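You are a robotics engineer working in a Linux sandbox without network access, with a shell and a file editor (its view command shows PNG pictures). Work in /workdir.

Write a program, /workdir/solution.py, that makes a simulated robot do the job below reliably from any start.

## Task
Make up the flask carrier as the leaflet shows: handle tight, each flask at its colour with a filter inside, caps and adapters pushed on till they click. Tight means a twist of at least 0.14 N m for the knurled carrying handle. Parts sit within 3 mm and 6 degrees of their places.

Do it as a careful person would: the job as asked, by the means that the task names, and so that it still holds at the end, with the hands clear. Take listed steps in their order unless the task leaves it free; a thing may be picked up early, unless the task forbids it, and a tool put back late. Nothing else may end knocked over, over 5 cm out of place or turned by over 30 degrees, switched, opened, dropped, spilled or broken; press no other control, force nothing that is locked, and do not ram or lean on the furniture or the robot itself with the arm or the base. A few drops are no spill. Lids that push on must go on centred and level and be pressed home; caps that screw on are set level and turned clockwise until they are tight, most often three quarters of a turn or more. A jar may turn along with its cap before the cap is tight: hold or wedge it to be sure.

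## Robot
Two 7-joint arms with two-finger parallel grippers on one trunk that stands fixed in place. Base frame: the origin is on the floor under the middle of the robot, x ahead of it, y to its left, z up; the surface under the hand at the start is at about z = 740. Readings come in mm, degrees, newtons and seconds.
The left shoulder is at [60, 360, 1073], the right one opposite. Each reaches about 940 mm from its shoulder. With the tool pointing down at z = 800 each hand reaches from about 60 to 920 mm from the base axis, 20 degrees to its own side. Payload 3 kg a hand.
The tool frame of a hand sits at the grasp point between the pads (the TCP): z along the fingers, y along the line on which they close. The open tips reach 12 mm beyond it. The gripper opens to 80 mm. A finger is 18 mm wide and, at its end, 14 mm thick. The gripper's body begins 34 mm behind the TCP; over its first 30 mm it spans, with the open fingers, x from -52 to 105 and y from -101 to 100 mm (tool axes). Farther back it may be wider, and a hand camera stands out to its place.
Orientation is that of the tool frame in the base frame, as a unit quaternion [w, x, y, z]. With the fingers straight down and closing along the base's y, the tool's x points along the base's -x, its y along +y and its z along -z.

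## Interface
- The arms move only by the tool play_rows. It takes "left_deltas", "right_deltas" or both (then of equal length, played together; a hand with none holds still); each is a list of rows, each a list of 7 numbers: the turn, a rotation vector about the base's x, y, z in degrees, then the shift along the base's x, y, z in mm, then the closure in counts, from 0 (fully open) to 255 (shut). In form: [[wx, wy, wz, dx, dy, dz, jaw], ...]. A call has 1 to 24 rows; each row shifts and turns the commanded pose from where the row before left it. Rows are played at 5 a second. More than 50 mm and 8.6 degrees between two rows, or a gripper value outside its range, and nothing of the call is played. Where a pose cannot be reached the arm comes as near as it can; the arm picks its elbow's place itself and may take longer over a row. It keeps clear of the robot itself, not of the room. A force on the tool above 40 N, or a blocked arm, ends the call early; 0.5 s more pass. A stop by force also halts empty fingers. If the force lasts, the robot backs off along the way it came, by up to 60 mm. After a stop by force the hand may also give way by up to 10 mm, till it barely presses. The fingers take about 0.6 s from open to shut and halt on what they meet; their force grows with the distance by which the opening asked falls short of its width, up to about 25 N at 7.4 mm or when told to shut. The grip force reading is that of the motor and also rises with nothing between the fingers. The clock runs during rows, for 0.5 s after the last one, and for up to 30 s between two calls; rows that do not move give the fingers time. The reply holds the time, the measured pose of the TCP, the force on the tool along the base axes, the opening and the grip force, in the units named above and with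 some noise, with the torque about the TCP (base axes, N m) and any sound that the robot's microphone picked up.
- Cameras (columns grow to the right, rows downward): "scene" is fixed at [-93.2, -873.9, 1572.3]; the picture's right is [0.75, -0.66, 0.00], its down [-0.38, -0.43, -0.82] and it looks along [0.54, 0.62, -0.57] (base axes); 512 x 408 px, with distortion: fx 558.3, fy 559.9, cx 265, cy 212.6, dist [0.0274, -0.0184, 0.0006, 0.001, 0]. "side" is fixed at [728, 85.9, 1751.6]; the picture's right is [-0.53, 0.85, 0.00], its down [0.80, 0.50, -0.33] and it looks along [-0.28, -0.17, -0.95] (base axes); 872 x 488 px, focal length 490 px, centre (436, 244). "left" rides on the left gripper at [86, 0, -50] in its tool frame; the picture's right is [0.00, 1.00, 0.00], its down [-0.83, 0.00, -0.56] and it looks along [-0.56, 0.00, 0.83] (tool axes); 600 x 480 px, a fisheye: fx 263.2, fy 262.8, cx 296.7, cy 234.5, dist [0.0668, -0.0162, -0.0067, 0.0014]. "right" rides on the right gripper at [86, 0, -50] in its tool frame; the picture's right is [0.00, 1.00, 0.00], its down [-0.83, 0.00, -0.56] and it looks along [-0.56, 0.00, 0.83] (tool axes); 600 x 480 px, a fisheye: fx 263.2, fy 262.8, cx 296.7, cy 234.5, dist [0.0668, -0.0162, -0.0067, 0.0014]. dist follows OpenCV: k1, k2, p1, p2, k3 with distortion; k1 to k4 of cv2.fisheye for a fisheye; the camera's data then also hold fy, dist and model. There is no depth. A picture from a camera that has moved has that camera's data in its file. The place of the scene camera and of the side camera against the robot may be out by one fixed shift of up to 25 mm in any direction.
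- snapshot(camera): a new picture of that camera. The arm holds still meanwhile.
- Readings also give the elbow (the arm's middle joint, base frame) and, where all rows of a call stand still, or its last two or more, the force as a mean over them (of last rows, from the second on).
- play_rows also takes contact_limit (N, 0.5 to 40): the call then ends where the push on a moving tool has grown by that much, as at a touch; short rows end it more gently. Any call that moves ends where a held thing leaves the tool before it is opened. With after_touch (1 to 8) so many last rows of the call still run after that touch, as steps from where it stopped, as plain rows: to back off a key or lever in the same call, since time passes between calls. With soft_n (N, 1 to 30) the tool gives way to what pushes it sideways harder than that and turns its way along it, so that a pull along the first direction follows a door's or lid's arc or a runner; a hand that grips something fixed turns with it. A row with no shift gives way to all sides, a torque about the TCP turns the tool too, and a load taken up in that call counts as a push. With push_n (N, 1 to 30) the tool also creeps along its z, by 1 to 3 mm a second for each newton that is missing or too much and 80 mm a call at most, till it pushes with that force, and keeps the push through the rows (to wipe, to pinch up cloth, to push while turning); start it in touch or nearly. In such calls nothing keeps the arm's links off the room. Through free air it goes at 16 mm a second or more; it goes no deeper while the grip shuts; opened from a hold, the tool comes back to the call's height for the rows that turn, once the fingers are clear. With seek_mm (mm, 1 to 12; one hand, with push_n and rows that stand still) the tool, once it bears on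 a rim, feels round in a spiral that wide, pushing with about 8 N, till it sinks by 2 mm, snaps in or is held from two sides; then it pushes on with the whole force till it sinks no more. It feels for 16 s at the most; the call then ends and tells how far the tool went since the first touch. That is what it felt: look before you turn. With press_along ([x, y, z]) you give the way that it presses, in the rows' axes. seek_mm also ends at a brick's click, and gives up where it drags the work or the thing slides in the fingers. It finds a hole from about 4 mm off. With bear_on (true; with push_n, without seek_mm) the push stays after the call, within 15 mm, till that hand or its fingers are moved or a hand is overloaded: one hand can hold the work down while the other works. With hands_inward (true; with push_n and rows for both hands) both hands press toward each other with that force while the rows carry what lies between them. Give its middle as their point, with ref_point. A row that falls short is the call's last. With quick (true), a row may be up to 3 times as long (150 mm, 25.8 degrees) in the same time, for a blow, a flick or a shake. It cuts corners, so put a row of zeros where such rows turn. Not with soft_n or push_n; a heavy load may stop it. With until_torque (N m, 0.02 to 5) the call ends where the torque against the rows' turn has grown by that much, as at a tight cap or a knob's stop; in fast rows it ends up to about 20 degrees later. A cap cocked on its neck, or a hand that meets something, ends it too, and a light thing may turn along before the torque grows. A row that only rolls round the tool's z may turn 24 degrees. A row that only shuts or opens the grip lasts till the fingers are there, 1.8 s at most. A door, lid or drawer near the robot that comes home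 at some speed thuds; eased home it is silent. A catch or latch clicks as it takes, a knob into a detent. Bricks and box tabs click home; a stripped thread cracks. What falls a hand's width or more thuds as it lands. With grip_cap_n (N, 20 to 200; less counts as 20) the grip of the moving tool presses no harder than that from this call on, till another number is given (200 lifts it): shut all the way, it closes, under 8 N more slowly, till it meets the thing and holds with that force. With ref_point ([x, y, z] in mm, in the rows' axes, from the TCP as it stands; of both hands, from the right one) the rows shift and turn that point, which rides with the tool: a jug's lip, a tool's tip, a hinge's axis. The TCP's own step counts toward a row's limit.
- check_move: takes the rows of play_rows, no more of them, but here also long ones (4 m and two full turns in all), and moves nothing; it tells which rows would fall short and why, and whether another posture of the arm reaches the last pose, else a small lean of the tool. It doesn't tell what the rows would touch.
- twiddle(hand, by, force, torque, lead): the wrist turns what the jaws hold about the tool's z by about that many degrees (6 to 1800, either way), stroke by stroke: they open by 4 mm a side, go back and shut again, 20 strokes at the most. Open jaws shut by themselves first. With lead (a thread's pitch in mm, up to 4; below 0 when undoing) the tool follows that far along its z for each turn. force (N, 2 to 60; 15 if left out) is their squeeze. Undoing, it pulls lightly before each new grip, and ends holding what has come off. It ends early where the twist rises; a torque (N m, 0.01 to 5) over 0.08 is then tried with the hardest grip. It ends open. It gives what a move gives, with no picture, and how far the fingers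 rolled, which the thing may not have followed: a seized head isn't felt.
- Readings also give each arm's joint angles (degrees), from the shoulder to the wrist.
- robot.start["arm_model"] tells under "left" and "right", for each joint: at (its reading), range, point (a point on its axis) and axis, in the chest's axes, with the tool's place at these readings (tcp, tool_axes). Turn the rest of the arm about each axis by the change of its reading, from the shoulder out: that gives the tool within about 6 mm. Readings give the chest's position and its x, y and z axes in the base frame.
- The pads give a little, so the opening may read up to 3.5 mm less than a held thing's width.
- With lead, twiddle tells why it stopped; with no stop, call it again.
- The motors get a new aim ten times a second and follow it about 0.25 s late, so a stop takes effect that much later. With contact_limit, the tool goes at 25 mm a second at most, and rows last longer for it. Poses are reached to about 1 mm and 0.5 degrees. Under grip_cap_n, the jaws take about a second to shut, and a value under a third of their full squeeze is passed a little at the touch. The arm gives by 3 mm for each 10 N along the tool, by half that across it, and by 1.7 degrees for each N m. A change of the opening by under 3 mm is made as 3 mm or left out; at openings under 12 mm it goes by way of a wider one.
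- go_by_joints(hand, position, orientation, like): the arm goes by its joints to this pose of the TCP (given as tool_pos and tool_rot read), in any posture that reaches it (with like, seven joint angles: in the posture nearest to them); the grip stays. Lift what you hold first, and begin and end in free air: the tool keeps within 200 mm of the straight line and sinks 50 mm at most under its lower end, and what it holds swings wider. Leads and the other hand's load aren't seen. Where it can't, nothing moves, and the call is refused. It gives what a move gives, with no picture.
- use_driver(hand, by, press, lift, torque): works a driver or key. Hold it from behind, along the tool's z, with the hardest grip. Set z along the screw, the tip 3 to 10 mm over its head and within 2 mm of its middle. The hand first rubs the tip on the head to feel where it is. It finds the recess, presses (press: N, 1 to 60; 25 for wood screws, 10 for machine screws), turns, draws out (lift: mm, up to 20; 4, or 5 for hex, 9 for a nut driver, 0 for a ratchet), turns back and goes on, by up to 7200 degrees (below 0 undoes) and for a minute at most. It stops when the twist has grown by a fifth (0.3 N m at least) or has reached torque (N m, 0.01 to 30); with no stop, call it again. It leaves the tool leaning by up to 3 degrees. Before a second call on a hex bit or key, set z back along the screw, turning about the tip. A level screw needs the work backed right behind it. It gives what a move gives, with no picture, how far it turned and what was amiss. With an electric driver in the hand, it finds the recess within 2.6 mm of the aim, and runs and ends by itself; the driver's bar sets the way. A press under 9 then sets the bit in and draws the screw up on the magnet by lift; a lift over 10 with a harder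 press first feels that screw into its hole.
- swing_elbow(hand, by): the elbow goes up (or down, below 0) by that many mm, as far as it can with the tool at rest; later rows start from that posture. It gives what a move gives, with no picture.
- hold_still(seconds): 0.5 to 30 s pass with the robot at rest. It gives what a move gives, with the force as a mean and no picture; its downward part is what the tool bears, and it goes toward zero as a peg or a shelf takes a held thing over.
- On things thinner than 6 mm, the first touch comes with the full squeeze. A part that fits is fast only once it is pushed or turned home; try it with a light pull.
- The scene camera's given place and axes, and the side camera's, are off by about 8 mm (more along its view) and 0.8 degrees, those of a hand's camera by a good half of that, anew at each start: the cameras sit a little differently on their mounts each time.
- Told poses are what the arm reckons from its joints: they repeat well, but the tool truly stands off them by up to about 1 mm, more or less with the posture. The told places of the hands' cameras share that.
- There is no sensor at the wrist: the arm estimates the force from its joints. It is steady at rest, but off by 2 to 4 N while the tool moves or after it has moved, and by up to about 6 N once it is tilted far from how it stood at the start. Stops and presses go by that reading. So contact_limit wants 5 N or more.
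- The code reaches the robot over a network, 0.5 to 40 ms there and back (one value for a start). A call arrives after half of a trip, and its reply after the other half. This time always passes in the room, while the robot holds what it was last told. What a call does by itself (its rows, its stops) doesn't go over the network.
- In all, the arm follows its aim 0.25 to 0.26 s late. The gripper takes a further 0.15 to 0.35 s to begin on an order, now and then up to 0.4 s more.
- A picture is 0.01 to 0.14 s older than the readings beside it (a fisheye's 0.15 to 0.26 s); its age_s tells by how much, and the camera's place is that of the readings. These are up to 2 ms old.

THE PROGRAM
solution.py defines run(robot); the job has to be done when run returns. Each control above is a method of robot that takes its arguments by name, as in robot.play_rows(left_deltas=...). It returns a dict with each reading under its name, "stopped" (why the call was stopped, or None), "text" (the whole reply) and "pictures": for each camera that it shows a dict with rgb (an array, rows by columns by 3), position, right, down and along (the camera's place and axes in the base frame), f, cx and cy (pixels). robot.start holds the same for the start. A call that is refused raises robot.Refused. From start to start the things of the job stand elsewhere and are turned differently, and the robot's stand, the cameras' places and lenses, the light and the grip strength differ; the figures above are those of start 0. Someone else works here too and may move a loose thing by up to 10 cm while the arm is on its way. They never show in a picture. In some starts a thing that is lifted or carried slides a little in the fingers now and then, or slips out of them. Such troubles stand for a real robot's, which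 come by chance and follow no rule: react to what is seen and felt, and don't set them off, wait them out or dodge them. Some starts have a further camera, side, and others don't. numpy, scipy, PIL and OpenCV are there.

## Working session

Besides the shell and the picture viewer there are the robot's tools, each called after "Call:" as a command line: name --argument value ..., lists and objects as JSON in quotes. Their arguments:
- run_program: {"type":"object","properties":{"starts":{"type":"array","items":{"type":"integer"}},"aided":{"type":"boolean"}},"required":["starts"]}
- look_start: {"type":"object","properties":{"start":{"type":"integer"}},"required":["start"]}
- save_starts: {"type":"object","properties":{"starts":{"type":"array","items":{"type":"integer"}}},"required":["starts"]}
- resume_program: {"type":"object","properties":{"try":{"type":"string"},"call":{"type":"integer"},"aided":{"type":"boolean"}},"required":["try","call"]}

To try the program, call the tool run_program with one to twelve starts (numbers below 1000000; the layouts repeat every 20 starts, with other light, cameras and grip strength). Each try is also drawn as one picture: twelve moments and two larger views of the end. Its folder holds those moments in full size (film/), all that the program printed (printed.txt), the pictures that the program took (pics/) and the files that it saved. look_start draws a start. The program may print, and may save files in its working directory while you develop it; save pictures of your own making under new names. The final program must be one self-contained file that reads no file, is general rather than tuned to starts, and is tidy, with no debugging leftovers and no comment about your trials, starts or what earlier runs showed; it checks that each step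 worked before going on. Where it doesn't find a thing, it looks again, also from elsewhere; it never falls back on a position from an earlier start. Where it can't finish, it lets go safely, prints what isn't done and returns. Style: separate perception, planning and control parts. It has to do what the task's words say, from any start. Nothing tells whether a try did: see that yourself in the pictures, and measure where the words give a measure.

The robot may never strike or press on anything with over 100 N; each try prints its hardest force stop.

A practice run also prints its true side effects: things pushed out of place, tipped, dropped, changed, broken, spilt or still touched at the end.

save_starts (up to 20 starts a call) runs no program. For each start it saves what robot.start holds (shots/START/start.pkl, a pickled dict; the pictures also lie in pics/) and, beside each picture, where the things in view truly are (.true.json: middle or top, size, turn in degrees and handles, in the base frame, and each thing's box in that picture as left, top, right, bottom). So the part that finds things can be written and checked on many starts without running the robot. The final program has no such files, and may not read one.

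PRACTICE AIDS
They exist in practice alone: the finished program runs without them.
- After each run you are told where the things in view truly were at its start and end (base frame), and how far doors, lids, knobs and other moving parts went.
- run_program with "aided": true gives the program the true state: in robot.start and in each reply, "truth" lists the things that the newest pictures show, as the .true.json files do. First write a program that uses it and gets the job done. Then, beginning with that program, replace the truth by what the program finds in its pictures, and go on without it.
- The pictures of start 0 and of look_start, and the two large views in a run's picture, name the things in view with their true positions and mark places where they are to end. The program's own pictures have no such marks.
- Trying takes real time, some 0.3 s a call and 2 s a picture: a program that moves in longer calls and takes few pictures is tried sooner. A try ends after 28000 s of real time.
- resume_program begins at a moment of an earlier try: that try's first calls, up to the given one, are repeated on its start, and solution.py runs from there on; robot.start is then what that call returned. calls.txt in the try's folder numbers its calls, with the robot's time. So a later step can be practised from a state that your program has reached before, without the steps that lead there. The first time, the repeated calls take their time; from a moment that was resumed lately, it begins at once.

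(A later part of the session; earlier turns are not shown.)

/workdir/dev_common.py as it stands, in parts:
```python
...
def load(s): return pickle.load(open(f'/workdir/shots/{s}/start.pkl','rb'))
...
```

View /workdir/start0/pics/000_scene.png

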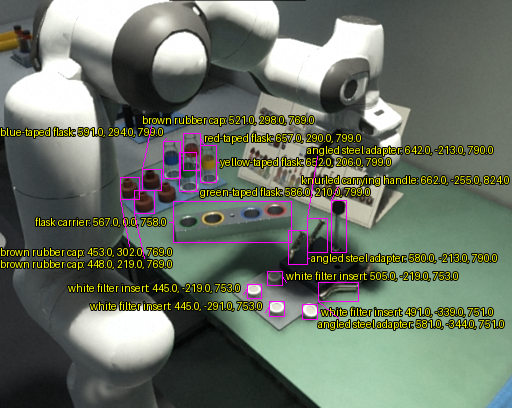

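```bash
cd /workdir; for r in 006 007 008 009 010 011; do echo "== $r"; cut -c1-330 runs/${r}_start4/printed.txt | grep -v TRUTH | head -24; done | head -150; ls runs/011_start4; head -5 runs/011_start4/calls.txt | cut -c1-200
```

```text
== 006
blue t 156.1 p [596.8, 328.5, 851.1] eul [  0.  -25.6   7. ] F [2.1, -0.5, 7.6] T [0.08, 0.55, 0.12] w 30.2 22.5 stop None []
 t 162.0 p [498.4, 1.4, 889.9] eul [  0.1 -24.9   6.7] F [2.0, 0.8, -0.1] T [-0.05, 0.4, 0.02] w 30.2 23.0 stop None []
 t 164.0 p [498.7, 1.4, 855.9] eul [  0.  -24.9   7.3] F [-0.7, -1.6, -0.9] T [-0.01, 0.09, 0.12] w 30.2 22.6 stop None []
 854.7:-0.5(-1,-2) 853.2:0.6(-0,-3) 853.1:4.8(-1,-2) 853.1:7.1(-1,-2)
zero rows t 169.6 p [498.6, 0.6, 853.1] eul [  0.1 -25.1   7.3] F [-1.1, -1.8, 7.0] T [0.46, 0.06, 0.27] w 30.2 22.6 stop None []
zero rows t 170.8 p [498.6, 0.6, 853.1] eul [  0.1 -25.1   7.3] F [-1.1, -1.8, 7.1] T [0.46, 0.07, 0.27] w 30.2 23.2 stop None []
yellow t 180.5 p [662.5, 243.5, 849.7] eul [-0.  11.7  7.5] F [-1.2, 0.9, 5.1] T [0.08, 0.12, -0.05] w 30.5 23.1 stop None []
 t 186.3 p [593.5, 12.7, 889.7] eul [ 0.1 12.1  7.2] F [0.4, 0.3, -0.2] T [0.09, 0.18, 0.07] w 30.5 22.7 stop None []
 t 188.2 p [594.3, 13.4, 856.1] eul [ 0.2 11.8  7.2] F [1.5, 2.6, 1.9] T [0.4, -0.08, 0.1] w 30.5 22.9 stop None []
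 854.2:1.8(2,3) 853.1:2.3(1,2) 851.9:2.1(1,2) 851.7:6.4(-0,3)
red t 204.3 p [663.0, 328.1, 849.0] eul [ 0.1 -0.2  7.1] F [0.1, 0.5, 2.7] T [0.09, 0.03, 0.2] w 30.5 23.2 stop None []
 t 211.5 p [439.1, -6.4, 890.0] eul [-0.3  0.2  6.8] F [0.1, -0.3, 0.7] T [0.16, 0.07, 0.14] w 30.5 22.9 stop None []
 t 213.4 p [438.9, -6.0, 856.1] eul [ 0.2 -0.   7.3] F [2.4, 0.1, 0.4] T [0.1, 0.54, -0.03] w 30.5 22.9 stop None []
 854.2:0.1(2,-0) 853.1:0.2(2,0) 851.8:0.8(2,1) 851.4:3.6(2,1) 851.3:8.5(1,2)
green t 229.2 p [596.6, 245.2, 849.5] eul [ 0.1 -0.2  7.1] F [0.8, -1.7, 2.9] T [0.02, 0.23, 0.07] w 30.5 22.9 stop None []
 t 235.0 p [653.2, 19.5, 889.0] eul [-0.3  0.   6.8] F [0.0, 1.2, 1.9] T [0.12, 0.11, 0.14] w 30.5 22.9 stop None []
 t 236.9 p [653.7, 21.1, 856.7] eul [-0.1  0.   6.9] F [-1.2, -1.8, 1.2] T [0.08, 0.16, 0.04] w 30.5 23.1 stop None []
 856.2:2.0(1,-1) 855.1:2.9(3,-1) 854.7:6.1(3,-1)
blue t 251.9 p [440.0, -165.6, 763.2] eul [-0.  -0.1  7. ] F [0.6, 0.8, -2.3] T [0.05, 0.12, 0.04] w 29.0 23.0 stop None []
 t 258.4 p [498.2, 2.1, 878.8] eul [ 0.2 -0.1  6.8] F [0.0, 0.2, 0.7] T [-0.08, -0.08, 0.07] w 29.0 22.8 stop None []
 877.8:0.5(0,0) 876.4:0.3(1,0) 875.0:-0.2(1,1) 873.5:-0.3(0,1) 872.1:-0.2(1,1) 870.7:-0.2(1,1) 869.1:0.2(0,1) 867.8:-0.1(0,1) 866.6:0.9(1,1) 866.5:4.7(0,0) 866.5:6.6(1,-0)
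yellow t 279.7 p [436.0, -235.5, 763.6] eul [ 0.1 -0.   7.2] F [0.1, 0.4, -1.1] T [-0.14, 0.0, -0.02] w 29.0 23.2 stop None []
 t 285.2 p [594.3, 13.2, 879.8] eul [0.  0.3 6.8] F [0.8, 0.9, -0.2] T [0.06, 0.07, 0.08] w 29.0 23.6 stop None []
 878.8:-0.1(1,1) 877.4:-0.3(1,1) 876.1:-0.4(1,1) 874.6:-0.3(1,1) 872.3:-0.4(0,1) 871.0:-0.4(1,1) 870.1:-0.7(1,1) 867.5:-0.8(1,0) 866.8:-0.9(1,0) 866.6:1.1(1,0) 866.5:5.0(1,1) 866.6:6.7(-0,-1)
== 007
blue t 273.7 p [460.5, 331.3, 787.8] eul [ -0.2  -0.1 -29.8] F [1.9, 0.5, 3.9] T [-0.05, 0.26, 0.12] w 19.2 23.1 stop None []
 t 278.5 p [484.5, 122.4, 999.3] eul [  0.5   0.3 -30.1] F [1.5, 3.9, 3.3] T [0.14, 0.35, 0.11] w 18.5 23.1 stop None []
 t 279.3 p [484.5, 122.4, 999.3] eul [  0.5   0.3 -30.1] F [1.9, 3.7, 2.9] T [0.09, 0.34, 0.12] w 18.5 22.8 stop None []
 998.1:3.8(2,4) 997.0:4.4(3,3) 995.3:4.8(3,3) 994.2:4.5(3,4) 992.1:5.6(3,4) 991.1:5.4(2,5) 989.3:4.8(1,5) 988.0:4.6(1,5) 986.7:3.8(1,6) 984.9:3.9(-0,7) 983.5:3.8(-0,7) 982.0:4.5(-1,7) 980.2:4.0(-1,6) 979.1:4.3(-1,6) 977.5:3.0(-2,5) 975.2:3.1(-1,6) 974.3:2.9(-1,6) 973.1:3.1(-1,6) 971.0:3.1(-2,6) 970.3:3.7(-1,6) 968.7:4.1(-2,6) 96
 967.5:1.4(-1,6) 968.0:-0.6(-1,5) 969.4:-2.4(-0,5) 970.4:-3.2(-0,6) 972.3:-2.7(-1,5) 974.0:-3.2(0,5) 974.9:-3.2(0,5) 976.6:-2.5(-1,5)
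yellow t 321.6 p [457.3, 247.5, 770.2] eul [-0.2  0.1  7.1] F [0.5, -0.6, 2.0] T [0.23, 0.19, 0.22] w 34.0 20.3 stop None []
 t 325.6 p [514.7, 149.3, 999.8] eul [ 0.2 -0.2  6.7] F [-0.3, 0.9, -0.2] T [0.07, 0.14, 0.16] w 34.0 20.2 stop None []
 t 326.4 p [515.7, 148.9, 998.6] eul [ 0.1 -0.2  6.7] F [-0.1, 0.2, 1.3] T [0.13, 0.16, 0.11] w 34.0 19.9 stop None []
 997.5:1.8(-1,-0) 996.4:2.3(-1,1) 994.2:2.4(-1,1) 993.4:1.5(-1,1) 991.3:0.8(-1,1) 989.9:0.3(-1,1) 988.4:-0.6(-0,1) 986.9:0.0(0,1) 985.4:0.2(0,1) 984.0:-0.3(0,0) 984.1:-0.3(0,0) 984.1:-0.2(0,0) 984.1:-0.2(0,0) 984.1:-0.3(0,0) 984.1:-0.2(0,0) 984.1:-0.2(0,0) 984.1:-0.2(0,0) 984.1:-0.2(0,0) 984.1:-0.3(0,0) 984.1:-0.3(0,0) 984.1:-0.
 984.9:-1.3(1,0) 986.8:-1.7(1,-0) 987.8:-1.1(1,0) 989.3:-1.6(2,-0) 991.2:-2.0(1,-1) 992.5:-1.8(1,-1) 993.9:-1.0(1,-1) 995.7:-1.1(1,-1)
blue t 371.0 p [558.6, -249.1, 792.1] eul [ -0.1 -21.1  -3. ] F [0.9, 1.0, -0.3] T [0.17, 0.05, 0.03] w 12.0 23.5 stop None []
 t 378.8 p [499.0, 2.5, 939.5] eul [ -0.2 -24.8  97.2] F [0.2, 0.7, -0.7] T [-0.05, 0.05, 0.13] w 12.0 22.8 stop None []
 938.3:-0.8(1,1) 936.8:-0.5(1,1) 935.1:-0.5(1,1) 933.6:-0.1(1,1) 931.9:-0.2(1,0) 930.8:-0.3(0,1) 929.1:-0.1(0,1) 927.9:-0.3(0,1) 926.2:-0.1(1,0) 924.4:-0.1(1,0) 923.6:-0.3(1,0) 921.8:-0.3(0,0) 920.4:0.0(0,1) 918.7:-0.1(0,0) 917.1:-0.4(0,0) 916.1:-0.2(0,0) 914.6:0.3(0,1) 912.2:0.1(-0,1) 911.4:0.0(0,1) 909.8:0.1(-0,1) 908.8:0.2(-0
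 895.8:0.2(-0,0) 897.5:-0.2(-0,0) 898.9:-0.7(-0,0) 900.7:-1.3(-0,0) 901.7:-1.3(-0,0) 903.9:-1.9(-0,0) 904.8:-1.8(-0,0) 906.1:-1.8(-0,-0)
yellow t 432.7 p [564.3, -166.2, 792.8] eul [ -0.1 -21.3  -3.1] F [1.0, 0.4, -0.9] T [0.31, 0.13, 0.03] w 12.0 23.4 stop None []
 t 440.2 p [592.6, 14.6, 939.5] eul [  0.1 -25.1  97.4] F [0.0, 0.5, -0.6] T [-0.11, 0.02, 0.09] w 12.0 22.8 stop None []
 938.0:-0.4(-0,1) 937.1:-0.2(-0,1) 935.4:-0.2(-0,1) 934.1:-0.1(-0,1) 931.8:0.0(-0,0) 930.7:0.1(-0,1) 929.2:-0.1(0,0) 927.3:0.2(1,0) 926.3:0.3(1,0) 924.7:0.3(1,0) 923.1:0.3(1,0) 921.5:0.2(1,0) 920.1:0.3(1,0) 918.9:0.1(1,0) 917.5:0.3(1,-0) 915.2:-0.3(1,-0) 914.4:-0.4(1,-0) 912.7:-0.3(1,-0) 910.9:-0.4(1,-0) 909.8:-0.3(1,-1) 908.2:-
 895.8:-1.4(1,-0) 897.6:-2.3(1,-0) 898.9:-2.4(1,-0) 900.8:-2.6(1,-0) 901.7:-2.6(1,-0) 903.2:-2.9(0,-0) 905.0:-2.6(0,-0) 906.8:-2.5(-0,0)
== 008
blue t 309.0 p [459.6, 331.5, 787.1] eul [ -0.3  -0.1 -29.5] F [1.3, 0.5, 0.0] T [0.2, 0.32, 0.11] w 19.2 22.9 stop None []
 t 315.0 p [498.2, 1.2, 906.9] eul [ -0.1  -0.  -30. ] F [1.2, -1.0, 0.9] T [0.07, 0.13, 0.08] w 19.2 23.0 stop None []
 t 316.2 p [498.4, 1.7, 902.4] eul [ -0.1  -0.  -30. ] F [1.3, 0.2, 0.4] T [0.03, 0.33, 0.08] w 19.5 23.1 stop stopped in row 1 (left hand): the force on the tool changed by as much as was asked; the commanded pose now lies on the row's line, as far along as the tool got []
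   >> ["left joints allow a turn about the tool's z of: [260.0, -110.0]", 'heard: snap'] {"left joints allow a turn about the tool's z of": [260.0, -110.0], 'heard': 'snap'}
 901.4:1 900.6:3 898.7:3 897.0:3 895.5:3 893.9:3 893.4:3 892.2:5 890.2:4 888.6:5 886.6:5 884.5:2 883.6:2 882.2:2 882.0:6 882.0:7 882.0:11 881.0:12['heard: snap'] 881.0:14 881.0:17 880.8:19 880.4:21
 880.4:19 880.4:15 880.4:12 880.5:9 880.5:6 880.4:3 880.5:-1 881.2:-3
yellow t 359.9 p [458.1, 247.7, 769.9] eul [ 0.2 -0.   7. ] F [1.5, 0.1, 0.4] T [-0.03, 0.27, 0.2] w 33.8 20.9 stop None []
 t 365.9 p [594.0, 12.7, 888.9] eul [-0.1 -0.1  7. ] F [1.4, -0.2, 1.9] T [0.03, 0.23, 0.02] w 33.8 20.5 stop None []
 t 367.0 p [594.2, 12.9, 885.7] eul [-0.1 -0.1  7.1] F [0.4, 0.2, 1.6] T [0.25, 0.07, 0.12] w 33.8 21.1 stop stopped in row 1 (left hand): the force on the tool changed by as much as was asked; the commanded pose now lies on the row's line, as far along as the tool got []
   >> ["left joints allow a turn about the tool's z of: [280.0, -110.0]", 'heard: snap'] {"left joints allow a turn about the tool's z of": [280.0, -110.0], 'heard': 'snap'}
 885.6:4 885.6:7 885.6:8 885.5:12 885.5:14 885.6:18 885.6:20 885.5:23 885.1:25 883.7:25 881.4:24 879.8:24 879.6:25 875.6:25 862.8:3 861.7:2 860.6:3 860.1:6 859.7:7 859.3:10 858.8:11['heard: snap'] 858.8:14
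 858.8:11 858.8:8 859.0:6 859.1:4 859.7:1 861.4:-1 862.8:-2 864.3:-1
blue t 412.9 p [558.4, -249.3, 792.0] eul [ -0. -21.  -3.] F [1.2, 1.0, 0.3] T [0.03, 0.19, -0.07] w 12.0 22.8 stop None []
 t 420.7 p [498.6, 1.3, 935.5] eul [  0.  -25.1  97. ] F [1.0, 0.3, -1.5] T [-0.06, 0.06, 0.09] w 12.0 23.4 stop None []
 934.0:-1 932.6:-1 932.1:2 932.1:4 932.0:8 931.9:10 931.9:14 931.7:15 931.3:17 927.4:15 926.7:15 925.7:17 921.1:13 918.9:8 916.6:6 914.7:6 912.6:6 911.6:7 910.6:7 909.0:7 908.1:7 906.9:8 905.2:8 903.4:7 901.5:7 899.3:6 898.6:7 896.4:7 893.6:5 892.9:5
 893.0:2 893.4:-1 894.7:-1 896.2:-1 897.7:-2 899.2:-2 900.6:-2 902.2:-2
yellow t 474.4 p [563.8, -166.2, 792.3] eul [ -0.  -21.   -3.1] F [1.7, 1.5, -0.6] T [0.15, 0.26, 0.1] w 12.0 22.3 stop None []
 t 482.1 p [592.8, 14.5, 935.1] eul [ -0.  -24.5  97.7] F [0.8, -0.3, -0.9] T [-0.02, 0.12, 0.14] w 12.0 23.3 stop None []
 934.0:-0 932.4:-0 932.3:4 932.4:6 932.4:7 932.3:11 932.2:14 932.1:16 931.8:17 930.4:18 927.7:16 926.7:16 925.5:17 921.3:14 919.8:12 916.9:11 916.3:12 915.0:14 914.0:13 912.3:14 910.4:13 907.1:11 905.9:10 904.0:9 901.9:9 900.8:9 898.1:7 896.5:6 893.3:5 892.9:5
 892.9:2 893.1:0 894.5:-0 896.0:-1 897.1:-1 898.4:-2 899.9:-2 902.3:-2
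== 009
blue t 412.8 p [553.2, -249.5, 791.7] eul [ -0.3 -21.3  -2.7] F [1.5, 0.6, 1.2] T [0.04, 0.16, 0.03] w 12.0 23.2 stop None []
 t 420.5 p [498.8, 0.8, 936.5] eul [  0.1 -24.9  96.7] F [0.3, 0.1, -0.6] T [-0.15, 0.07, 0.22] w 12.0 23.4 stop None []
   >> ["right joints allow a turn about the tool's z of: [220.0, -110.0]", 'heard: snap'] {"right joints allow a turn about the tool's z of": [220.0, -110.0], 'heard': 'snap'}
 935.0:-0 933.7:-0 932.1:0 930.7:1 929.1:0 927.7:0 925.8:-0 925.0:2 924.0:3 923.5:5 920.6:3 919.2:3 918.2:3 917.4:6 917.1:7 916.4:10 916.1:11 915.5:12 911.4:8['heard: snap'] 911.2:11 911.2:14 911.1:17 911.1:19
 911.1:16 911.1:14 911.1:10 911.1:8 911.2:4 911.2:2 911.7:-3 913.7:-3
yellow t 466.3 p [557.4, -166.2, 786.3] eul [ -0.  -20.9  -3.1] F [1.2, 1.4, 0.1] T [0.16, 0.18, 0.14] w 12.0 22.9 stop None []
 t 474.0 p [593.8, 13.8, 929.6] eul [  0.1 -24.9  97.1] F [0.7, -1.0, -0.7] T [-0.07, 0.04, 0.16] w 12.0 22.7 stop None []
   >> ["right joints allow a turn about the tool's z of: [220.0, -170.0]", 'heard: snap'] {"right joints allow a turn about the tool's z of": [220.0, -170.0], 'heard': 'snap'}
 928.5:-0 927.6:0 925.6:0 924.6:0 922.4:0 921.1:0 920.1:1 919.0:3 918.3:4 917.5:6 914.3:3 912.9:3 912.5:5 912.1:6 911.6:8 911.1:9 910.6:11 910.1:12 906.1:8['heard: snap'] 906.1:11 906.0:13 905.9:16 905.7:18
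 905.7:16 905.8:13 905.8:11 905.6:7 905.6:5 905.7:2 905.7:-0 907.2:-3
== 010
 t 135.0 p [546.5, 7.4, 893.0] eul [ 0.8  0.5 -1.3] F [1.2, 0.7, -1.7] T [-0.08, 0.08, -0.05] w 29.5 23.1 stop None []
-2.4:0.22 -3.9:0.27(-97.0,7.0) -5.5:0.22 -7.0:0.30(-100.0,7.0) -8.6:0.30 -9.8:0.22(-102.0,7.0) -11.4:0.44 -12.9:0.29(-103.0,7.0) -14.4:0.28 -16.0:0.20(-103.0,7.0) -17.2:0.28 -19.0:0.26(-103.0,7.0) -20.5:0.15 -22.3:0.20(-103.0,7.0) -23.4:0.23 -24.7:0.26(-103.0,7.0) -26.3:0.44 -27.7:0.53(-103.0,7.0) -29.0:0.47 -30.5:0.39(-103.0,7.
-39.2:-0.19 -38.1:-0.22(-102.0,7.0) -36.6:-0.21 -34.9:-0.21(-99.0,7.0) -33.4:-0.13 -31.8:-0.22(-96.0,7.0) -30.3:-0.17 -28.7:-0.16(-93.0,7.0) -27.2:-0.18 -25.8:-0.19(-90.0,7.0) -24.4:-0.21 -22.6:-0.18(-87.0,7.0) -21.3:-0.09 -19.8:0.07(-84.0,7.0) -18.2:0.00 -16.7:-0.03(-81.0,7.0) -15.2:0.00 -13.3:-0.05(-78.0,7.0) -12.2:0.00 -10.2:
{'stopped': None, 'text': 'right hand would fall short: row 3, 4 (row 3: joint 7 at its end (1 is at the shoulder); short by 0.0 mm and 50.0 degrees; no clear posture reaches the last pose from here)', 'right hand would fall short': 'row 3, 4 (row 3: joint 7 at its end (1 is at the shoulder); short by 0.0 mm and 50.0 degrees; no
== 011
 875.4:-1 874.4:-1 874.3:2 874.3:4 874.3:8 874.2:9 874.2:11
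A t 319.3 p [520.5, 3.4, 1032.8] eul [ -0.7 -45.   90.5] F [0.3, -0.8, -1.3] T [-0.13, 0.03, 0.15] w 12.0 0.1 stop None []
B t 321.2 p [520.1, 109.5, 1128.7] eul [-47.5 -17.3  18.3] F [0.9, -0.4, 2.3] T [0.28, 0.4, -0.17] w 28.5 0.0 stop None []
-1 50 49.8 49.8 None [0.1, 1.0, 2.0] [25.8, -11.8, 9.0, 140.3, 81.7, 17.8, -27.4]
-1 25 24.7 24.7 None [0.4, 2.3, 2.8] [27.1, -8.1, 9.9, 138.4, 87.8, 16.1, -32.5]
-1 10 10.0 10.0 None [-0.3, 2.6, 2.9] [27.7, -5.9, 10.6, 137.0, 89.6, 15.1, -33.7]
-1 0 0.1 1.3 None [0.8, 2.2, 2.8] [28.2, -4.5, 11.1, 136.2, 93.2, 13.7, -36.5]
-1 -8 -8.2 8.3 None [1.0, 2.0, 1.7] [28.4, -3.0, 11.4, 135.1, 95.9, 13.5, -39.7]
every row is in reach
A t 330.6 p [520.3, 2.2, 1031.4] eul [  0.2 -45.2  90.2] F [-0.1, -0.8, 0.4] T [-0.14, 0.05, 0.08] w 12.0 0.1 stop None []
B t 337.4 p [519.5, 107.8, 1129.8] eul [ 47.6 -17.1 162. ] F [0.8, 3.2, 1.7] T [-0.07, 0.16, 0.11] w 28.5 0.1 stop None []
1 50 49.3 49.3 None [0.1, 1.7, 1.1] [33.2, 7.3, -16.8, 113.1, 49.7, 83.9, -191.0]
1 25 25.1 25.1 None [-1.7, 1.4, 2.2] [34.1, 8.6, -15.7, 113.9, 51.3, 80.6, -191.6]
1 10 9.7 9.8 None [-1.5, 1.9, 4.0] [34.7, 9.9, -14.9, 113.5, 51.5, 79.3, -191.8]
1 0 0.5 1.2 None [-0.7, 0.4, 2.5] [34.6, 11.3, -14.5, 112.9, 52.4, 79.3, -192.1]
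1 -8 -8.1 8.2 None [-0.1, 1.1, 2.3] [35.0, 11.6, -14.1, 113.1, 53.2, 77.9, -192.2]
every row is in reach
calls.txt
film
film.png
pics
printed.txt
shots.pkl
solution.py
1 2.5 s play_rows
2 3.9 s play_rows
3 5.4 s play_rows
4 5.4 s snapshot
5 6.8 s play_rows
```

```bash
cd /workdir; cat explore1.py; cat t9.py | head -60; cat t10.py | head -60; python3 - <<'E'
import pickle,numpy as np
for i in range(20):
    s=pickle.load(open(f'shots/{i}/start.pkl','rb'))
    print(i,s['left_tool_pos'],s['left_tool_rot'],s['right_tool_pos'],s['right_tool_rot'],list(s['pictures']),s['chest position'])
E
```

```text
def run(robot):
    x=X(robot)
    C=np.array(x.things('carrier')[0]['centre'])[:2]
    T={(t['name'],tuple(t['centre'])):t for t in robot.start['truth']}
    x.move('left',[430,430,1080],DOWN)
    for h,s in (('right',-1),('left',1)):
        x.move(h,[520,0,1010],DOWN,hold=1); x.snap(h,h+'0')
        for i,(dx,dy,z,yaw,pitch) in enumerate(((0,70,960,70,0),(-30,250,1000,0,0),(110,290,1000,0,-10),(30,380,980,80,0))):
            x.move(h,[C[0]+dx,C[1]*.8+s*dy,z],rz(-s*yaw)@ry(-pitch)@DOWN,hold=1); x.snap(h,f'{h}{i+1}')
        x.move(h,[430,s*430,1080],DOWN)
    x.shots.append(('start',None,None,{k:v for k,v in robot.start.items() if k!='pictures'}))
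    x.save()
from dv import *
import collections
st=collections.defaultdict(list); ims=[]
for s in STARTS:
    cams,V,tr,C=survey(s); c=[]; lf=[]
    for t in tr:
        if 'adapter' in t['name'] and t['tilt']>30:
            v=V['right3']; ims.append(crop(v,[(ADAPTER,pose((0,0,-1e4)))],half=55,scale=2,centre=np.array(t['centre']),gain=False))
        if 'adapter' in t['name'] and t['tilt']<8:
            R=turn(Z,t['yaw'])@turn(X,-t['tilt']); T=pose(np.array(t['centre'])-R@ADAPTER.middle,R)
            for k in(2,3,4):
                v=V['right%d'%k]; P=apply(T,ADAPTER.solids[2].a+np.linspace(0,1,12)[:,None]*(ADAPTER.solids[2].b-ADAPTER.solids[2].a))
                c.extend(v.rgb.reshape(-1,3)[v.index(v.project(P))])
    v=V['right0']; g=grid((380,-100,740),(440,100,740),20)
    hsv=lambda c:cv2.cvtColor(np.array(c,np.float32)[None],cv2.COLOR_RGB2HSV)[0]*(1,100,1)
    c=np.array(c); w=100*(c[:,0]-c[:,1])/c.sum(1)*3; b=100*(c[:,1]-c[:,2])/c.sum(1)*3
    print(s,'steel R-G',np.percentile(w,[10,50,90]),'G-B',np.percentile(b,[10,50,90]),'H',np.percentile(hsv(c)[:,0],[10,50,90]),'S',np.percentile(hsv(c)[:,1],[10,50,90]),'leaflet',np.median(hsv(v.rgb.reshape(-1,3)[v.index(v.project(grid((C[0,3]+245,-100,770),(C[0,3]+245,100,790),5)))]),0))
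for s in (20,22,30,37):
    cams,V,tr,C=survey(s); ims.append(cv2.resize(ortho(V['right0'],600,1000,-330,330,740,1.5,50),None,fx=1,fy=1))
cv2.imwrite('v/a.png',np.vstack([cv2.copyMakeBorder(mosaic(ims[:-4],7),0,0,0,0,0),cv2.copyMakeBorder(mosaic(ims[-4:],4),0,0,0,1680-4*267,0)]))
from dv import *
class O: 
    def __init__(s,shape,pose): s.shape,s.pose=shape,pose; s.middle=apply(pose,shape.middle)
yaws=lambda step,lo=0,hi=360:[turn(Z,a) for a in np.arange(lo,hi,step)]
knee=47*Z; lean=turn(X,-45)@Z
SW=pose(knee)@pose(R=turn(unit(lean-Z),180))@pose(-knee)
FL=ADAPTER.solids[-1]
def wing(T,vs,others):
    ed=[];co=[]
    for v in vs:
        eye=apply(inverse(T),v.eye); side=unit(np.cross(FL.axis,eye-FL.b)); best=None
        for sh in np.arange(-3,3.1,1):
            P=np.array([e+sh*FL.axis+sg*r*side for e in(FL.a,FL.b) for sg in(-1,1) for r in(7.3,8.2,9)]); D=np.tile(side,(len(P),1))
            P2=apply(T,P); ok=v.shows(P2,others)
            if ok.sum()<6: continue
            n=v.normals(P2,D@T[:3,:3].T); t=v.tensor.reshape(-1,4)[v.index(v.project(P2))]
            s=edge_strength(t,n[:,0],n[:,1])[1][ok].mean()
            best=max(best or 0,s)
        if best is not None: ed.append(best)
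    return np.mean(ed) if ed else 0
out=[]
for s in STARTS[int(sys.argv[1]):int(sys.argv[2])]:
    if s==25: continue
    cams,V,tr,C=survey(s); Rv=[V['right%d'%i] for i in(2,3,4)]
    sp=grid((400,-420,740),(750,-130,740),4); tray=[O(TRAY,fit(TRAY,candidates(TRAY,yaws(2.5,-15,16),sp,Rv,1)[0],Rv,[4,4,.01,.01,.01,2],rough=True))]
    c=tray[0].pose[:2,3]; lying=[R@turn(Y,sd) for R in yaws(12) for sd in(90,-90)]
    vs=Rv+[V['right0']]; sl=[3,3,3,10,10,6]
    r=[(quality(ADAPTER,T,vs,tray),T) for T in [fit(ADAPTER,T,vs,sl,others=tray,rough=True) for T in candidates(ADAPTER,lying,grid((*(c-(80,130)),742),(*(c+(220,130)),742),4),Rv[:2],14)]]
    r.sort(key=lambda e:-e[0]); k=[]
    for q,T in r:
        if q>.23 and all(np.linalg.norm(apply(T,knee)-apply(U,knee))>25 for U in k):
            k.append(T); U=fit(ADAPTER,T@SW,vs,[1,1,1,2,2,2],others=tray)
            f=Shape([FL],spacing=1.5)
            print(s,f'q {q:.2f} {quality(ADAPTER,U,vs,tray):.2f} wing {wing(T,Rv,tray):.2f} {wing(U,Rv,tray):.2f} top {wing(T,Rv[1:2],tray):.2f} {wing(U,Rv[1:2],tray):.2f} flange {quality(f,fit(f,T,vs,[1,1,1,1,1,1]),Rv,tray):.2f} {quality(f,fit(f,U,vs,[1,1,1,1,1,1]),Rv,tray):.2f}','z',apply(T,np.array([0*Z,knee,FL.b]))[:,2])
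0 [499.3, 211.0, 1099.4] [0.0, -0.001, 1.0, 0.0] [613.5, -310.0, 1022.4] [0.0, -0.001, 1.0, 0.0] ['scene', 'right', 'left', 'side'] [0.1, 0.2, 1073.1]
1 [540.3, 136.1, 1033.1] [0.0, -0.001, 1.0, 0.0] [417.1, -330.8, 1047.4] [0.0, -0.001, 1.0, -0.002] ['scene', 'right', 'left', 'side'] [0.0, -0.0, 1073.1]
2 [400.8, 605.4, 1000.5] [0.0, 0.001, 1.0, -0.001] [493.9, -244.7, 1070.6] [0.0, -0.001, 1.0, 0.0] ['scene', 'right', 'left', 'side'] [0.2, -0.1, 1072.9]
3 [601.2, 190.0, 1033.5] [0.0, -0.001, 1.0, 0.0] [605.7, -342.6, 1004.7] [0.0, 0.0, 1.0, 0.0] ['scene', 'right', 'left', 'side'] [-0.0, -0.1, 1072.9]
4 [522.6, 161.0, 1038.6] [-0.001, 0.0, 1.0, 0.0] [600.0, -322.8, 1090.4] [0.0, -0.001, 1.0, 0.0] ['scene', 'right', 'left', 'side'] [-0.0, 0.0, 1072.9]
5 [512.2, 194.4, 996.1] [0.0, -0.001, 1.0, 0.0] [565.1, -214.3, 1015.0] [0.0, 0.0, 1.0, 0.0] ['scene', 'right', 'left', 'side'] [0.2, -0.2, 1072.9]
6 [543.1, 131.6, 1063.2] [-0.001, 0.0, 1.0, 0.0] [561.2, -387.9, 1001.5] [0.0, 0.0, 1.0, 0.0] ['scene', 'right', 'left', 'side'] [-0.0, 0.1, 1072.9]
7 [449.6, 250.4, 1075.0] [0.0, -0.002, 1.0, -0.001] [563.5, -248.3, 1063.2] [0.0, 0.0, 1.0, 0.0] ['scene', 'right', 'left', 'side'] [0.1, -0.0, 1073.0]
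8 [478.4, 214.1, 1037.5] [0.0, 0.0, 1.0, 0.0] [532.8, -183.3, 1010.8] [0.0, 0.0, 1.0, 0.0] ['scene', 'right', 'left', 'side'] [0.1, 0.0, 1073.0]
9 [639.0, 231.8, 1049.4] [0.0, 0.0, 1.0, 0.0] [588.4, -299.8, 1085.1] [-0.001, -0.001, 1.0, 0.001] ['scene', 'right', 'left', 'side'] [-0.1, 0.0, 1073.3]
10 [608.6, 300.6, 1009.4] [0.0, 0.0, 1.0, 0.0] [629.9, -214.6, 1017.3] [0.0, 0.0, 1.0, 0.001] ['scene', 'right', 'left', 'side'] [-0.2, 0.0, 1073.0]
11 [538.1, 36.8, 1047.7] [0.0, 0.0, 1.0, 0.0] [493.0, -304.8, 1092.6] [0.0, 0.0, 1.0, 0.0] ['scene', 'right', 'left', 'side'] [0.1, 0.0, 1073.1]
12 [565.0, 273.8, 1093.1] [0.0, 0.0, 1.0, 0.0] [659.0, -226.6, 1007.5] [0.001, 0.001, 1.0, 0.0] ['scene', 'right', 'left', 'side'] [-0.1, 0.1, 1073.1]
13 [506.0, 159.2, 1056.5] [0.0, 0.0, 1.0, 0.0] [555.3, -328.3, 1069.9] [0.0, 0.0, 1.0, 0.0] ['scene', 'right', 'left', 'side'] [0.0, -0.2, 1073.1]
14 [608.2, 159.3, 1090.9] [0.0, -0.001, 1.0, 0.0] [519.9, -301.8, 1056.3] [0.0, 0.0, 1.0, 0.0] ['scene', 'right', 'left', 'side'] [-0.1, 0.2, 1072.8]
15 [407.7, 48.4, 1094.6] [0.0, 0.0, 1.0, 0.0] [399.5, -322.7, 998.0] [0.0, 0.0, 1.0, 0.0] ['scene', 'right', 'left', 'side'] [0.1, 0.1, 1073.1]
16 [546.2, 126.9, 1088.8] [0.0, 0.0, 1.0, 0.0] [535.9, -295.7, 1063.2] [0.0, 0.0, 1.0, 0.0] ['scene', 'right', 'left', 'side'] [-0.3, -0.1, 1072.9]
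17 [512.2, 252.4, 1077.8] [0.0, 0.0, 1.0, 0.0] [564.2, -243.1, 1094.5] [-0.001, 0.0, 1.0, 0.0] ['scene', 'right', 'left', 'side'] [0.0, -0.1, 1073.1]
18 [591.6, 265.4, 1033.1] [0.0, 0.001, 1.0, 0.0] [456.2, -278.9, 1086.6] [0.0, 0.0, 1.0, 0.0] ['scene', 'right', 'left', 'side'] [-0.0, -0.1, 1072.9]
19 [664.7, 198.3, 1041.0] [0.0, 0.0, 1.0, 0.0] [476.4, -222.9, 990.0] [-0.001, -0.001, 1.0, 0.0] ['scene', 'right', 'left', 'side'] [-0.1, 0.1, 1073.0]
```

```bash
cd /workdir; cut -c1-420 runs/004_start0/printed.txt | head -30; echo; cut -c1-420 runs/005_start4/printed.txt | head -30; grep -n "twiddle\|until_torque" -B6 -A6 runs/005_start4/solution.py | tail -45; cat runs/010_start4/printed.txt | cut -c1-1200 | head -3
```

```text
g_side t 6.8 p [530.9, 41.4, 1110.8] eul [  0.2 -53.9  89.8] F [0.6, -4.0, -2.4] T [0.35, 0.07, 0.06] w 80.0 0.1 stop None []
 t 10.1 p [560.2, 199.8, 1050.2] eul [ 0.  -0.3 90. ] F [0.7, -1.5, -0.9] T [0.01, 0.2, 0.08] w 80.0 0.0 stop None []
 t 16.4 p [560.1, 199.6, 1050.3] eul [ -0.4   0.1 -89.8] F [2.0, -1.0, 0.6] T [-0.04, 0.25, 0.11] w 80.0 0.0 stop None []
filters t 29.9 p [463.1, -252.9, 793.8] eul [ 0.3 -9.   4.1] F [1.4, 0.3, 0.6] T [-0.02, 0.23, -0.12] w 80.0 0.0 stop None []
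filter_tilt t 31.5 p [523.5, -344.0, 778.6] eul [ -0.1 -11.7  -8.3] F [2.0, -0.4, -0.5] T [0.06, 0.26, -0.1] w 80.0 0.0 stop None []
lying t 35.5 p [590.6, -370.4, 857.5] eul [ 0.2 -4.7 89.7] F [-0.2, -2.4, -1.0] T [0.19, -0.01, -0.04] w 80.0 0.0 stop None []
adapters_side t 39.0 p [614.4, -325.3, 860.1] eul [ -0.5 -47.4  87.6] F [2.5, -4.2, -0.9] T [0.41, 0.19, 0.18] w 80.0 0.1 stop None []
caps t 49.5 p [418.5, 260.2, 828.8] eul [ -0.1 -35.    0.3] F [1.1, -1.5, -1.2] T [-0.06, 0.25, 0.28] w 79.7 0.1 stop None []
flasks t 56.3 p [624.6, 352.4, 869.2] eul [ -0.1 -41.8 -89.7] F [-1.5, 0.5, 0.8] T [-0.12, -0.02, 0.15] w 79.7 0.0 stop None []

 t 3.9 p [654.4, -212.8, 960.8] eul [-0.1  0.1  0.1] F [1.3, -0.5, -0.7] T [0.02, 0.23, 0.01] w 55.0 0.0 stop None []
 t 5.4 p [655.1, -212.7, 883.4] eul [0.  0.  0.1] F [0.0, -0.6, -1.5] T [0.07, -0.04, -0.18] w 55.0 0.1 stop None []
grip t 6.8 p [655.0, -212.7, 883.5] eul [ 0.   0.  -0.3] F [0.2, -0.4, -1.6] T [-0.02, -0.01, -0.14] w 29.5 23.3 stop None []
   >> ["right joints allow a turn about the tool's z of: [140.0, -260.0]"] {"right joints allow a turn about the tool's z of": [140.0, -260.0]}
 t 8.5 p [655.1, -213.7, 929.9] eul [0.  0.  0.2] F [0.3, -0.1, -4.4] T [0.06, 0.07, -0.03] w 29.5 22.5 stop None []
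 t 12.5 p [545.9, 6.5, 917.7] eul [ 0.3  0.3 -0.5] F [0.7, 1.7, -0.9] T [-0.16, 0.1, 0.01] w 29.5 22.6 stop None []
   TRUTH [('flask ca', [546.0, 7.0, 758.0], 7.0, 0), ('knurled ', [546.0, 6.0, 858.0], -93.0, 0)]
d0 t 13.7 p [546.0, 6.3, 916.3] eul [ 0.2  0.3 -0.5] F [0.3, 1.2, -0.1] T [-0.21, 0.07, -0.07] w 29.5 22.9 stop None []
d1 t 14.8 p [546.1, 6.2, 914.8] eul [ 0.2  0.3 -0.5] F [0.7, 1.7, 0.1] T [-0.29, 0.09, -0.05] w 29.5 22.8 stop None []
d2 t 15.9 p [546.1, 6.4, 913.3] eul [ 0.2  0.3 -0.5] F [0.8, 1.9, 0.2] T [-0.28, 0.19, -0.06] w 29.5 23.5 stop None []
d3 t 17.1 p [546.4, 6.3, 911.5] eul [ 0.2  0.3 -0.5] F [1.1, 1.8, 0.3] T [-0.25, 0.19, -0.1] w 29.5 23.0 stop None []
d4 t 18.2 p [546.4, 6.4, 910.6] eul [ 0.2  0.3 -0.5] F [1.2, 1.6, 0.0] T [-0.22, 0.11, -0.03] w 29.5 22.9 stop None []
d5 t 19.3 p [546.4, 6.3, 908.5] eul [ 0.2  0.3 -0.5] F [1.2, 1.3, -0.1] T [-0.22, 0.14, -0.03] w 29.5 22.7 stop None []
d6 t 20.5 p [546.4, 6.2, 907.2] eul [ 0.2  0.3 -0.5] F [0.9, 1.0, 0.1] T [-0.15, 0.07, 0.05] w 29.5 22.7 stop None []
d7 t 21.6 p [546.6, 6.2, 905.9] eul [ 0.2  0.3 -0.5] F [1.0, 1.0, 0.1] T [-0.03, 0.15, 0.05] w 29.5 23.2 stop None []
d8 t 22.7 p [546.3, 6.2, 903.9] eul [ 0.2  0.3 -0.5] F [1.2, 1.0, -0.3] T [0.01, 0.06, 0.06] w 29.5 22.9 stop None []
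d9 t 23.8 p [546.4, 6.1, 902.7] eul [ 0.2  0.3 -0.5] F [1.2, 0.8, 0.2] T [0.05, 0.05, 0.09] w 29.5 22.5 stop None []
d10 t 25.0 p [546.5, 6.3, 901.4] eul [ 0.2  0.3 -0.5] F [1.2, 1.0, 0.3] T [-0.09, 0.02, 0.01] w 29.5 23.0 stop None []
d11 t 26.1 p [546.7, 6.2, 900.2] eul [ 0.3  0.3 -0.5] F [1.2, 1.3, 0.0] T [-0.03, 0.16, -0.01] w 29.5 23.0 stop None []
still t 27.2 p [546.7, 6.2, 900.2] eul [ 0.3  0.3 -0.5] F [1.4, 1.3, -0.1] T [-0.02, 0.17, -0.01] w 29.5 23.0 stop None []
   >> ["right joints allow a turn about the tool's z of: [120.0, -280.0]"] {"right joints allow a turn about the tool's z of": [120.0, -280.0]}
   TRUTH [('flask ca', [546.0, 7.0, 758.0], 7.0, 0), ('knurled ', [546.0, 6.0, 841.0], -93.0, 0)]
tw t 80.4 p [546.3, 7.5, 895.9] eul [-0.2  0.3 -0.9] F [0.4, 0.9, -0.8] T [-0.03, 0.04, 0.02] w 45.8 0.0 stop None []
   >> ['fingers rolled: 720.0', 'strokes: 6'] {'fingers rolled': 720.0, 'strokes': 6}
   TRUTH [('flask ca', [546.0, 7.0, 758.0], 7.0, 0), ('knurled ', [546.0, 7.0, 837.0], -94.0, 0)]
time: 80.4
left_tool_pos: [450.8, 398.9, 1080.3]
left_tool_rot: [-0.001, 0.0, 1.0, 0.0]
left_wrist_force: [0.4, 0.0, -1.7]
left_mean force: [0.32, 0.32, -1.54]
60-    for i in range(12):
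61-        x.play(h,[[0,0,0,0,0,-1.5,255],[0]*6+[255],[0]*6+[255]]); x.show(h,f'd{i}')
62-        if x.st[h+'_wrist_force'][2]>9: break
63-    x.play(h,[[0]*6+[255]]*3); x.show(h,'still'); x.extra()
64-    x.snap(h,'in');x.tr('handle,carrier')
65-    for i in range(5):
66:        x.st=robot.twiddle(hand=h,by=720,force=20,torque=0.2,lead=1.25); x.show(h,'tw'); x.extra(); x.tr('handle,carrier')
67-        if i==0: print(x.st['text'][:1500])
68-    x.save()
 t 135.0 p [546.5, 7.4, 893.0] eul [ 0.8  0.5 -1.3] F [1.2, 0.7, -1.7] T [-0.08, 0.08, -0.05] w 29.5 23.1 stop None []
-2.4:0.22 -3.9:0.27(-97.0,7.0) -5.5:0.22 -7.0:0.30(-100.0,7.0) -8.6:0.30 -9.8:0.22(-102.0,7.0) -11.4:0.44 -12.9:0.29(-103.0,7.0) -14.4:0.28 -16.0:0.20(-103.0,7.0) -17.2:0.28 -19.0:0.26(-103.0,7.0) -20.5:0.15 -22.3:0.20(-103.0,7.0) -23.4:0.23 -24.7:0.26(-103.0,7.0) -26.3:0.44 -27.7:0.53(-103.0,7.0) -29.0:0.47 -30.5:0.39(-103.0,7.0) -32.4:0.29 -34.0:0.29(-103.0,7.0) -35.6:0.38 -36.6:0.36(-103.0,7.0) -38.4:0.23 -39.8:0.30(-103.0,7.0)
-39.2:-0.19 -38.1:-0.22(-102.0,7.0) -36.6:-0.21 -34.9:-0.21(-99.0,7.0) -33.4:-0.13 -31.8:-0.22(-96.0,7.0) -30.3:-0.17 -28.7:-0.16(-93.0,7.0) -27.2:-0.18 -25.8:-0.19(-90.0,7.0) -24.4:-0.21 -22.6:-0.18(-87.0,7.0) -21.3:-0.09 -19.8:0.07(-84.0,7.0) -18.2:0.00 -16.7:-0.03(-81.0,7.0) -15.2:0.00 -13.3:-0.05(-78.0,7.0) -12.2:0.00 -10.2:0.05(-75.0,7.0) -8.9:0.06 -7.6:-0.04(-72.0,7.0) -5.8:0.10 -4.5:0.08(-69.0,7.0) -3.2:0.02 -1.5:0.03(-66.0,7.0)
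```

```bash
cd /workdir; grep -n "rolled\|stopped\|^tw" runs/005_start4/printed.txt | cut -c1-420; sed -n '/^def run/,$p' runs/010_start4/solution.py | head -30
```

```text
23:tw t 80.4 p [546.3, 7.5, 895.9] eul [-0.2  0.3 -0.9] F [0.4, 0.9, -0.8] T [-0.03, 0.04, 0.02] w 45.8 0.0 stop None []
24:   >> ['fingers rolled: 720.0', 'strokes: 6'] {'fingers rolled': 720.0, 'strokes': 6}
47:fingers rolled: 720.0
49:tw t 133.1 p [546.4, 7.6, 893.0] eul [ 0.8  0.5 -1.1] F [1.2, 0.7, -1.8] T [-0.06, 0.08, -0.06] w 45.8 0.0 stop None []
50:   >> ['fingers rolled: 720.0', 'strokes: 6'] {'fingers rolled': 720.0, 'strokes': 6}
52:tw t 145.5 p [546.3, 7.5, 893.0] eul [ 0.6  0.6 -4.2] F [-0.7, -0.3, -1.5] T [0.09, 0.06, -0.12] w 45.5 0.1 stop the twist at the wrist rose to the torque asked for []
53:   >> ['fingers rolled: 1.0', 'strokes: 2', 'stopped: the twist at the wrist rose to the torque asked for'] {'fingers rolled': 1.0, 'strokes': 2}
55:tw t 157.9 p [546.8, 7.4, 893.1] eul [ 0.4  0.6 -5.8] F [0.3, 0.7, -0.6] T [-0.03, 0.11, 0.03] w 45.5 0.0 stop the twist at the wrist rose to the torque asked for []
56:   >> ['fingers rolled: 1.0', 'strokes: 2', 'stopped: the twist at the wrist rose to the torque asked for'] {'fingers rolled': 1.0, 'strokes': 2}
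58:tw t 170.2 p [547.4, 7.4, 893.1] eul [ 0.1  0.6 -7. ] F [1.1, 0.2, -1.3] T [-0.06, 0.12, 0.1] w 45.8 0.1 stop the twist at the wrist rose to the torque asked for []
59:   >> ['fingers rolled: 1.0', 'strokes: 2', 'stopped: the twist at the wrist rose to the torque asked for'] {'fingers rolled': 1.0, 'strokes': 2}
def run(robot):
    x=X(robot); h='right'
    x.grip(h,0); x.show(h)
    out=[]
    for d,n in ((-1.5,26),(1.5,26)):
        for i in range(n):
            x.play(h,[[0,0,d,0,0,0,255],[0]*6+[255],[0]*6+[255]])
            p,R=x.pose(h); tr={t['name'][:5]:t['yaw'] for t in x.st['truth']}
            if i%2: tr={t['name'][:5]:t['yaw'] for t in robot.snapshot(camera='scene')['truth']}
            out.append(f"{Rot.from_matrix(R@DOWN.T).as_euler('xyz',degrees=True)[2]:.1f}:{x.st[h+'_torque'][2]:.2f}"+(f"({tr.get('knurl')},{tr.get('flask')})" if i%2 else '')+x.st.get('heard',''))
        print(' '.join(out)); out=[]
    r=robot.check_move(right_deltas=[[0,0,0,0,0,150,0],[0,0,170,0,0,0,0],[0,0,170,0,0,0,0],[0,0,0,500,0,0,0]]); print({k:v for k,v in r.items() if k not in('truth',)})
```

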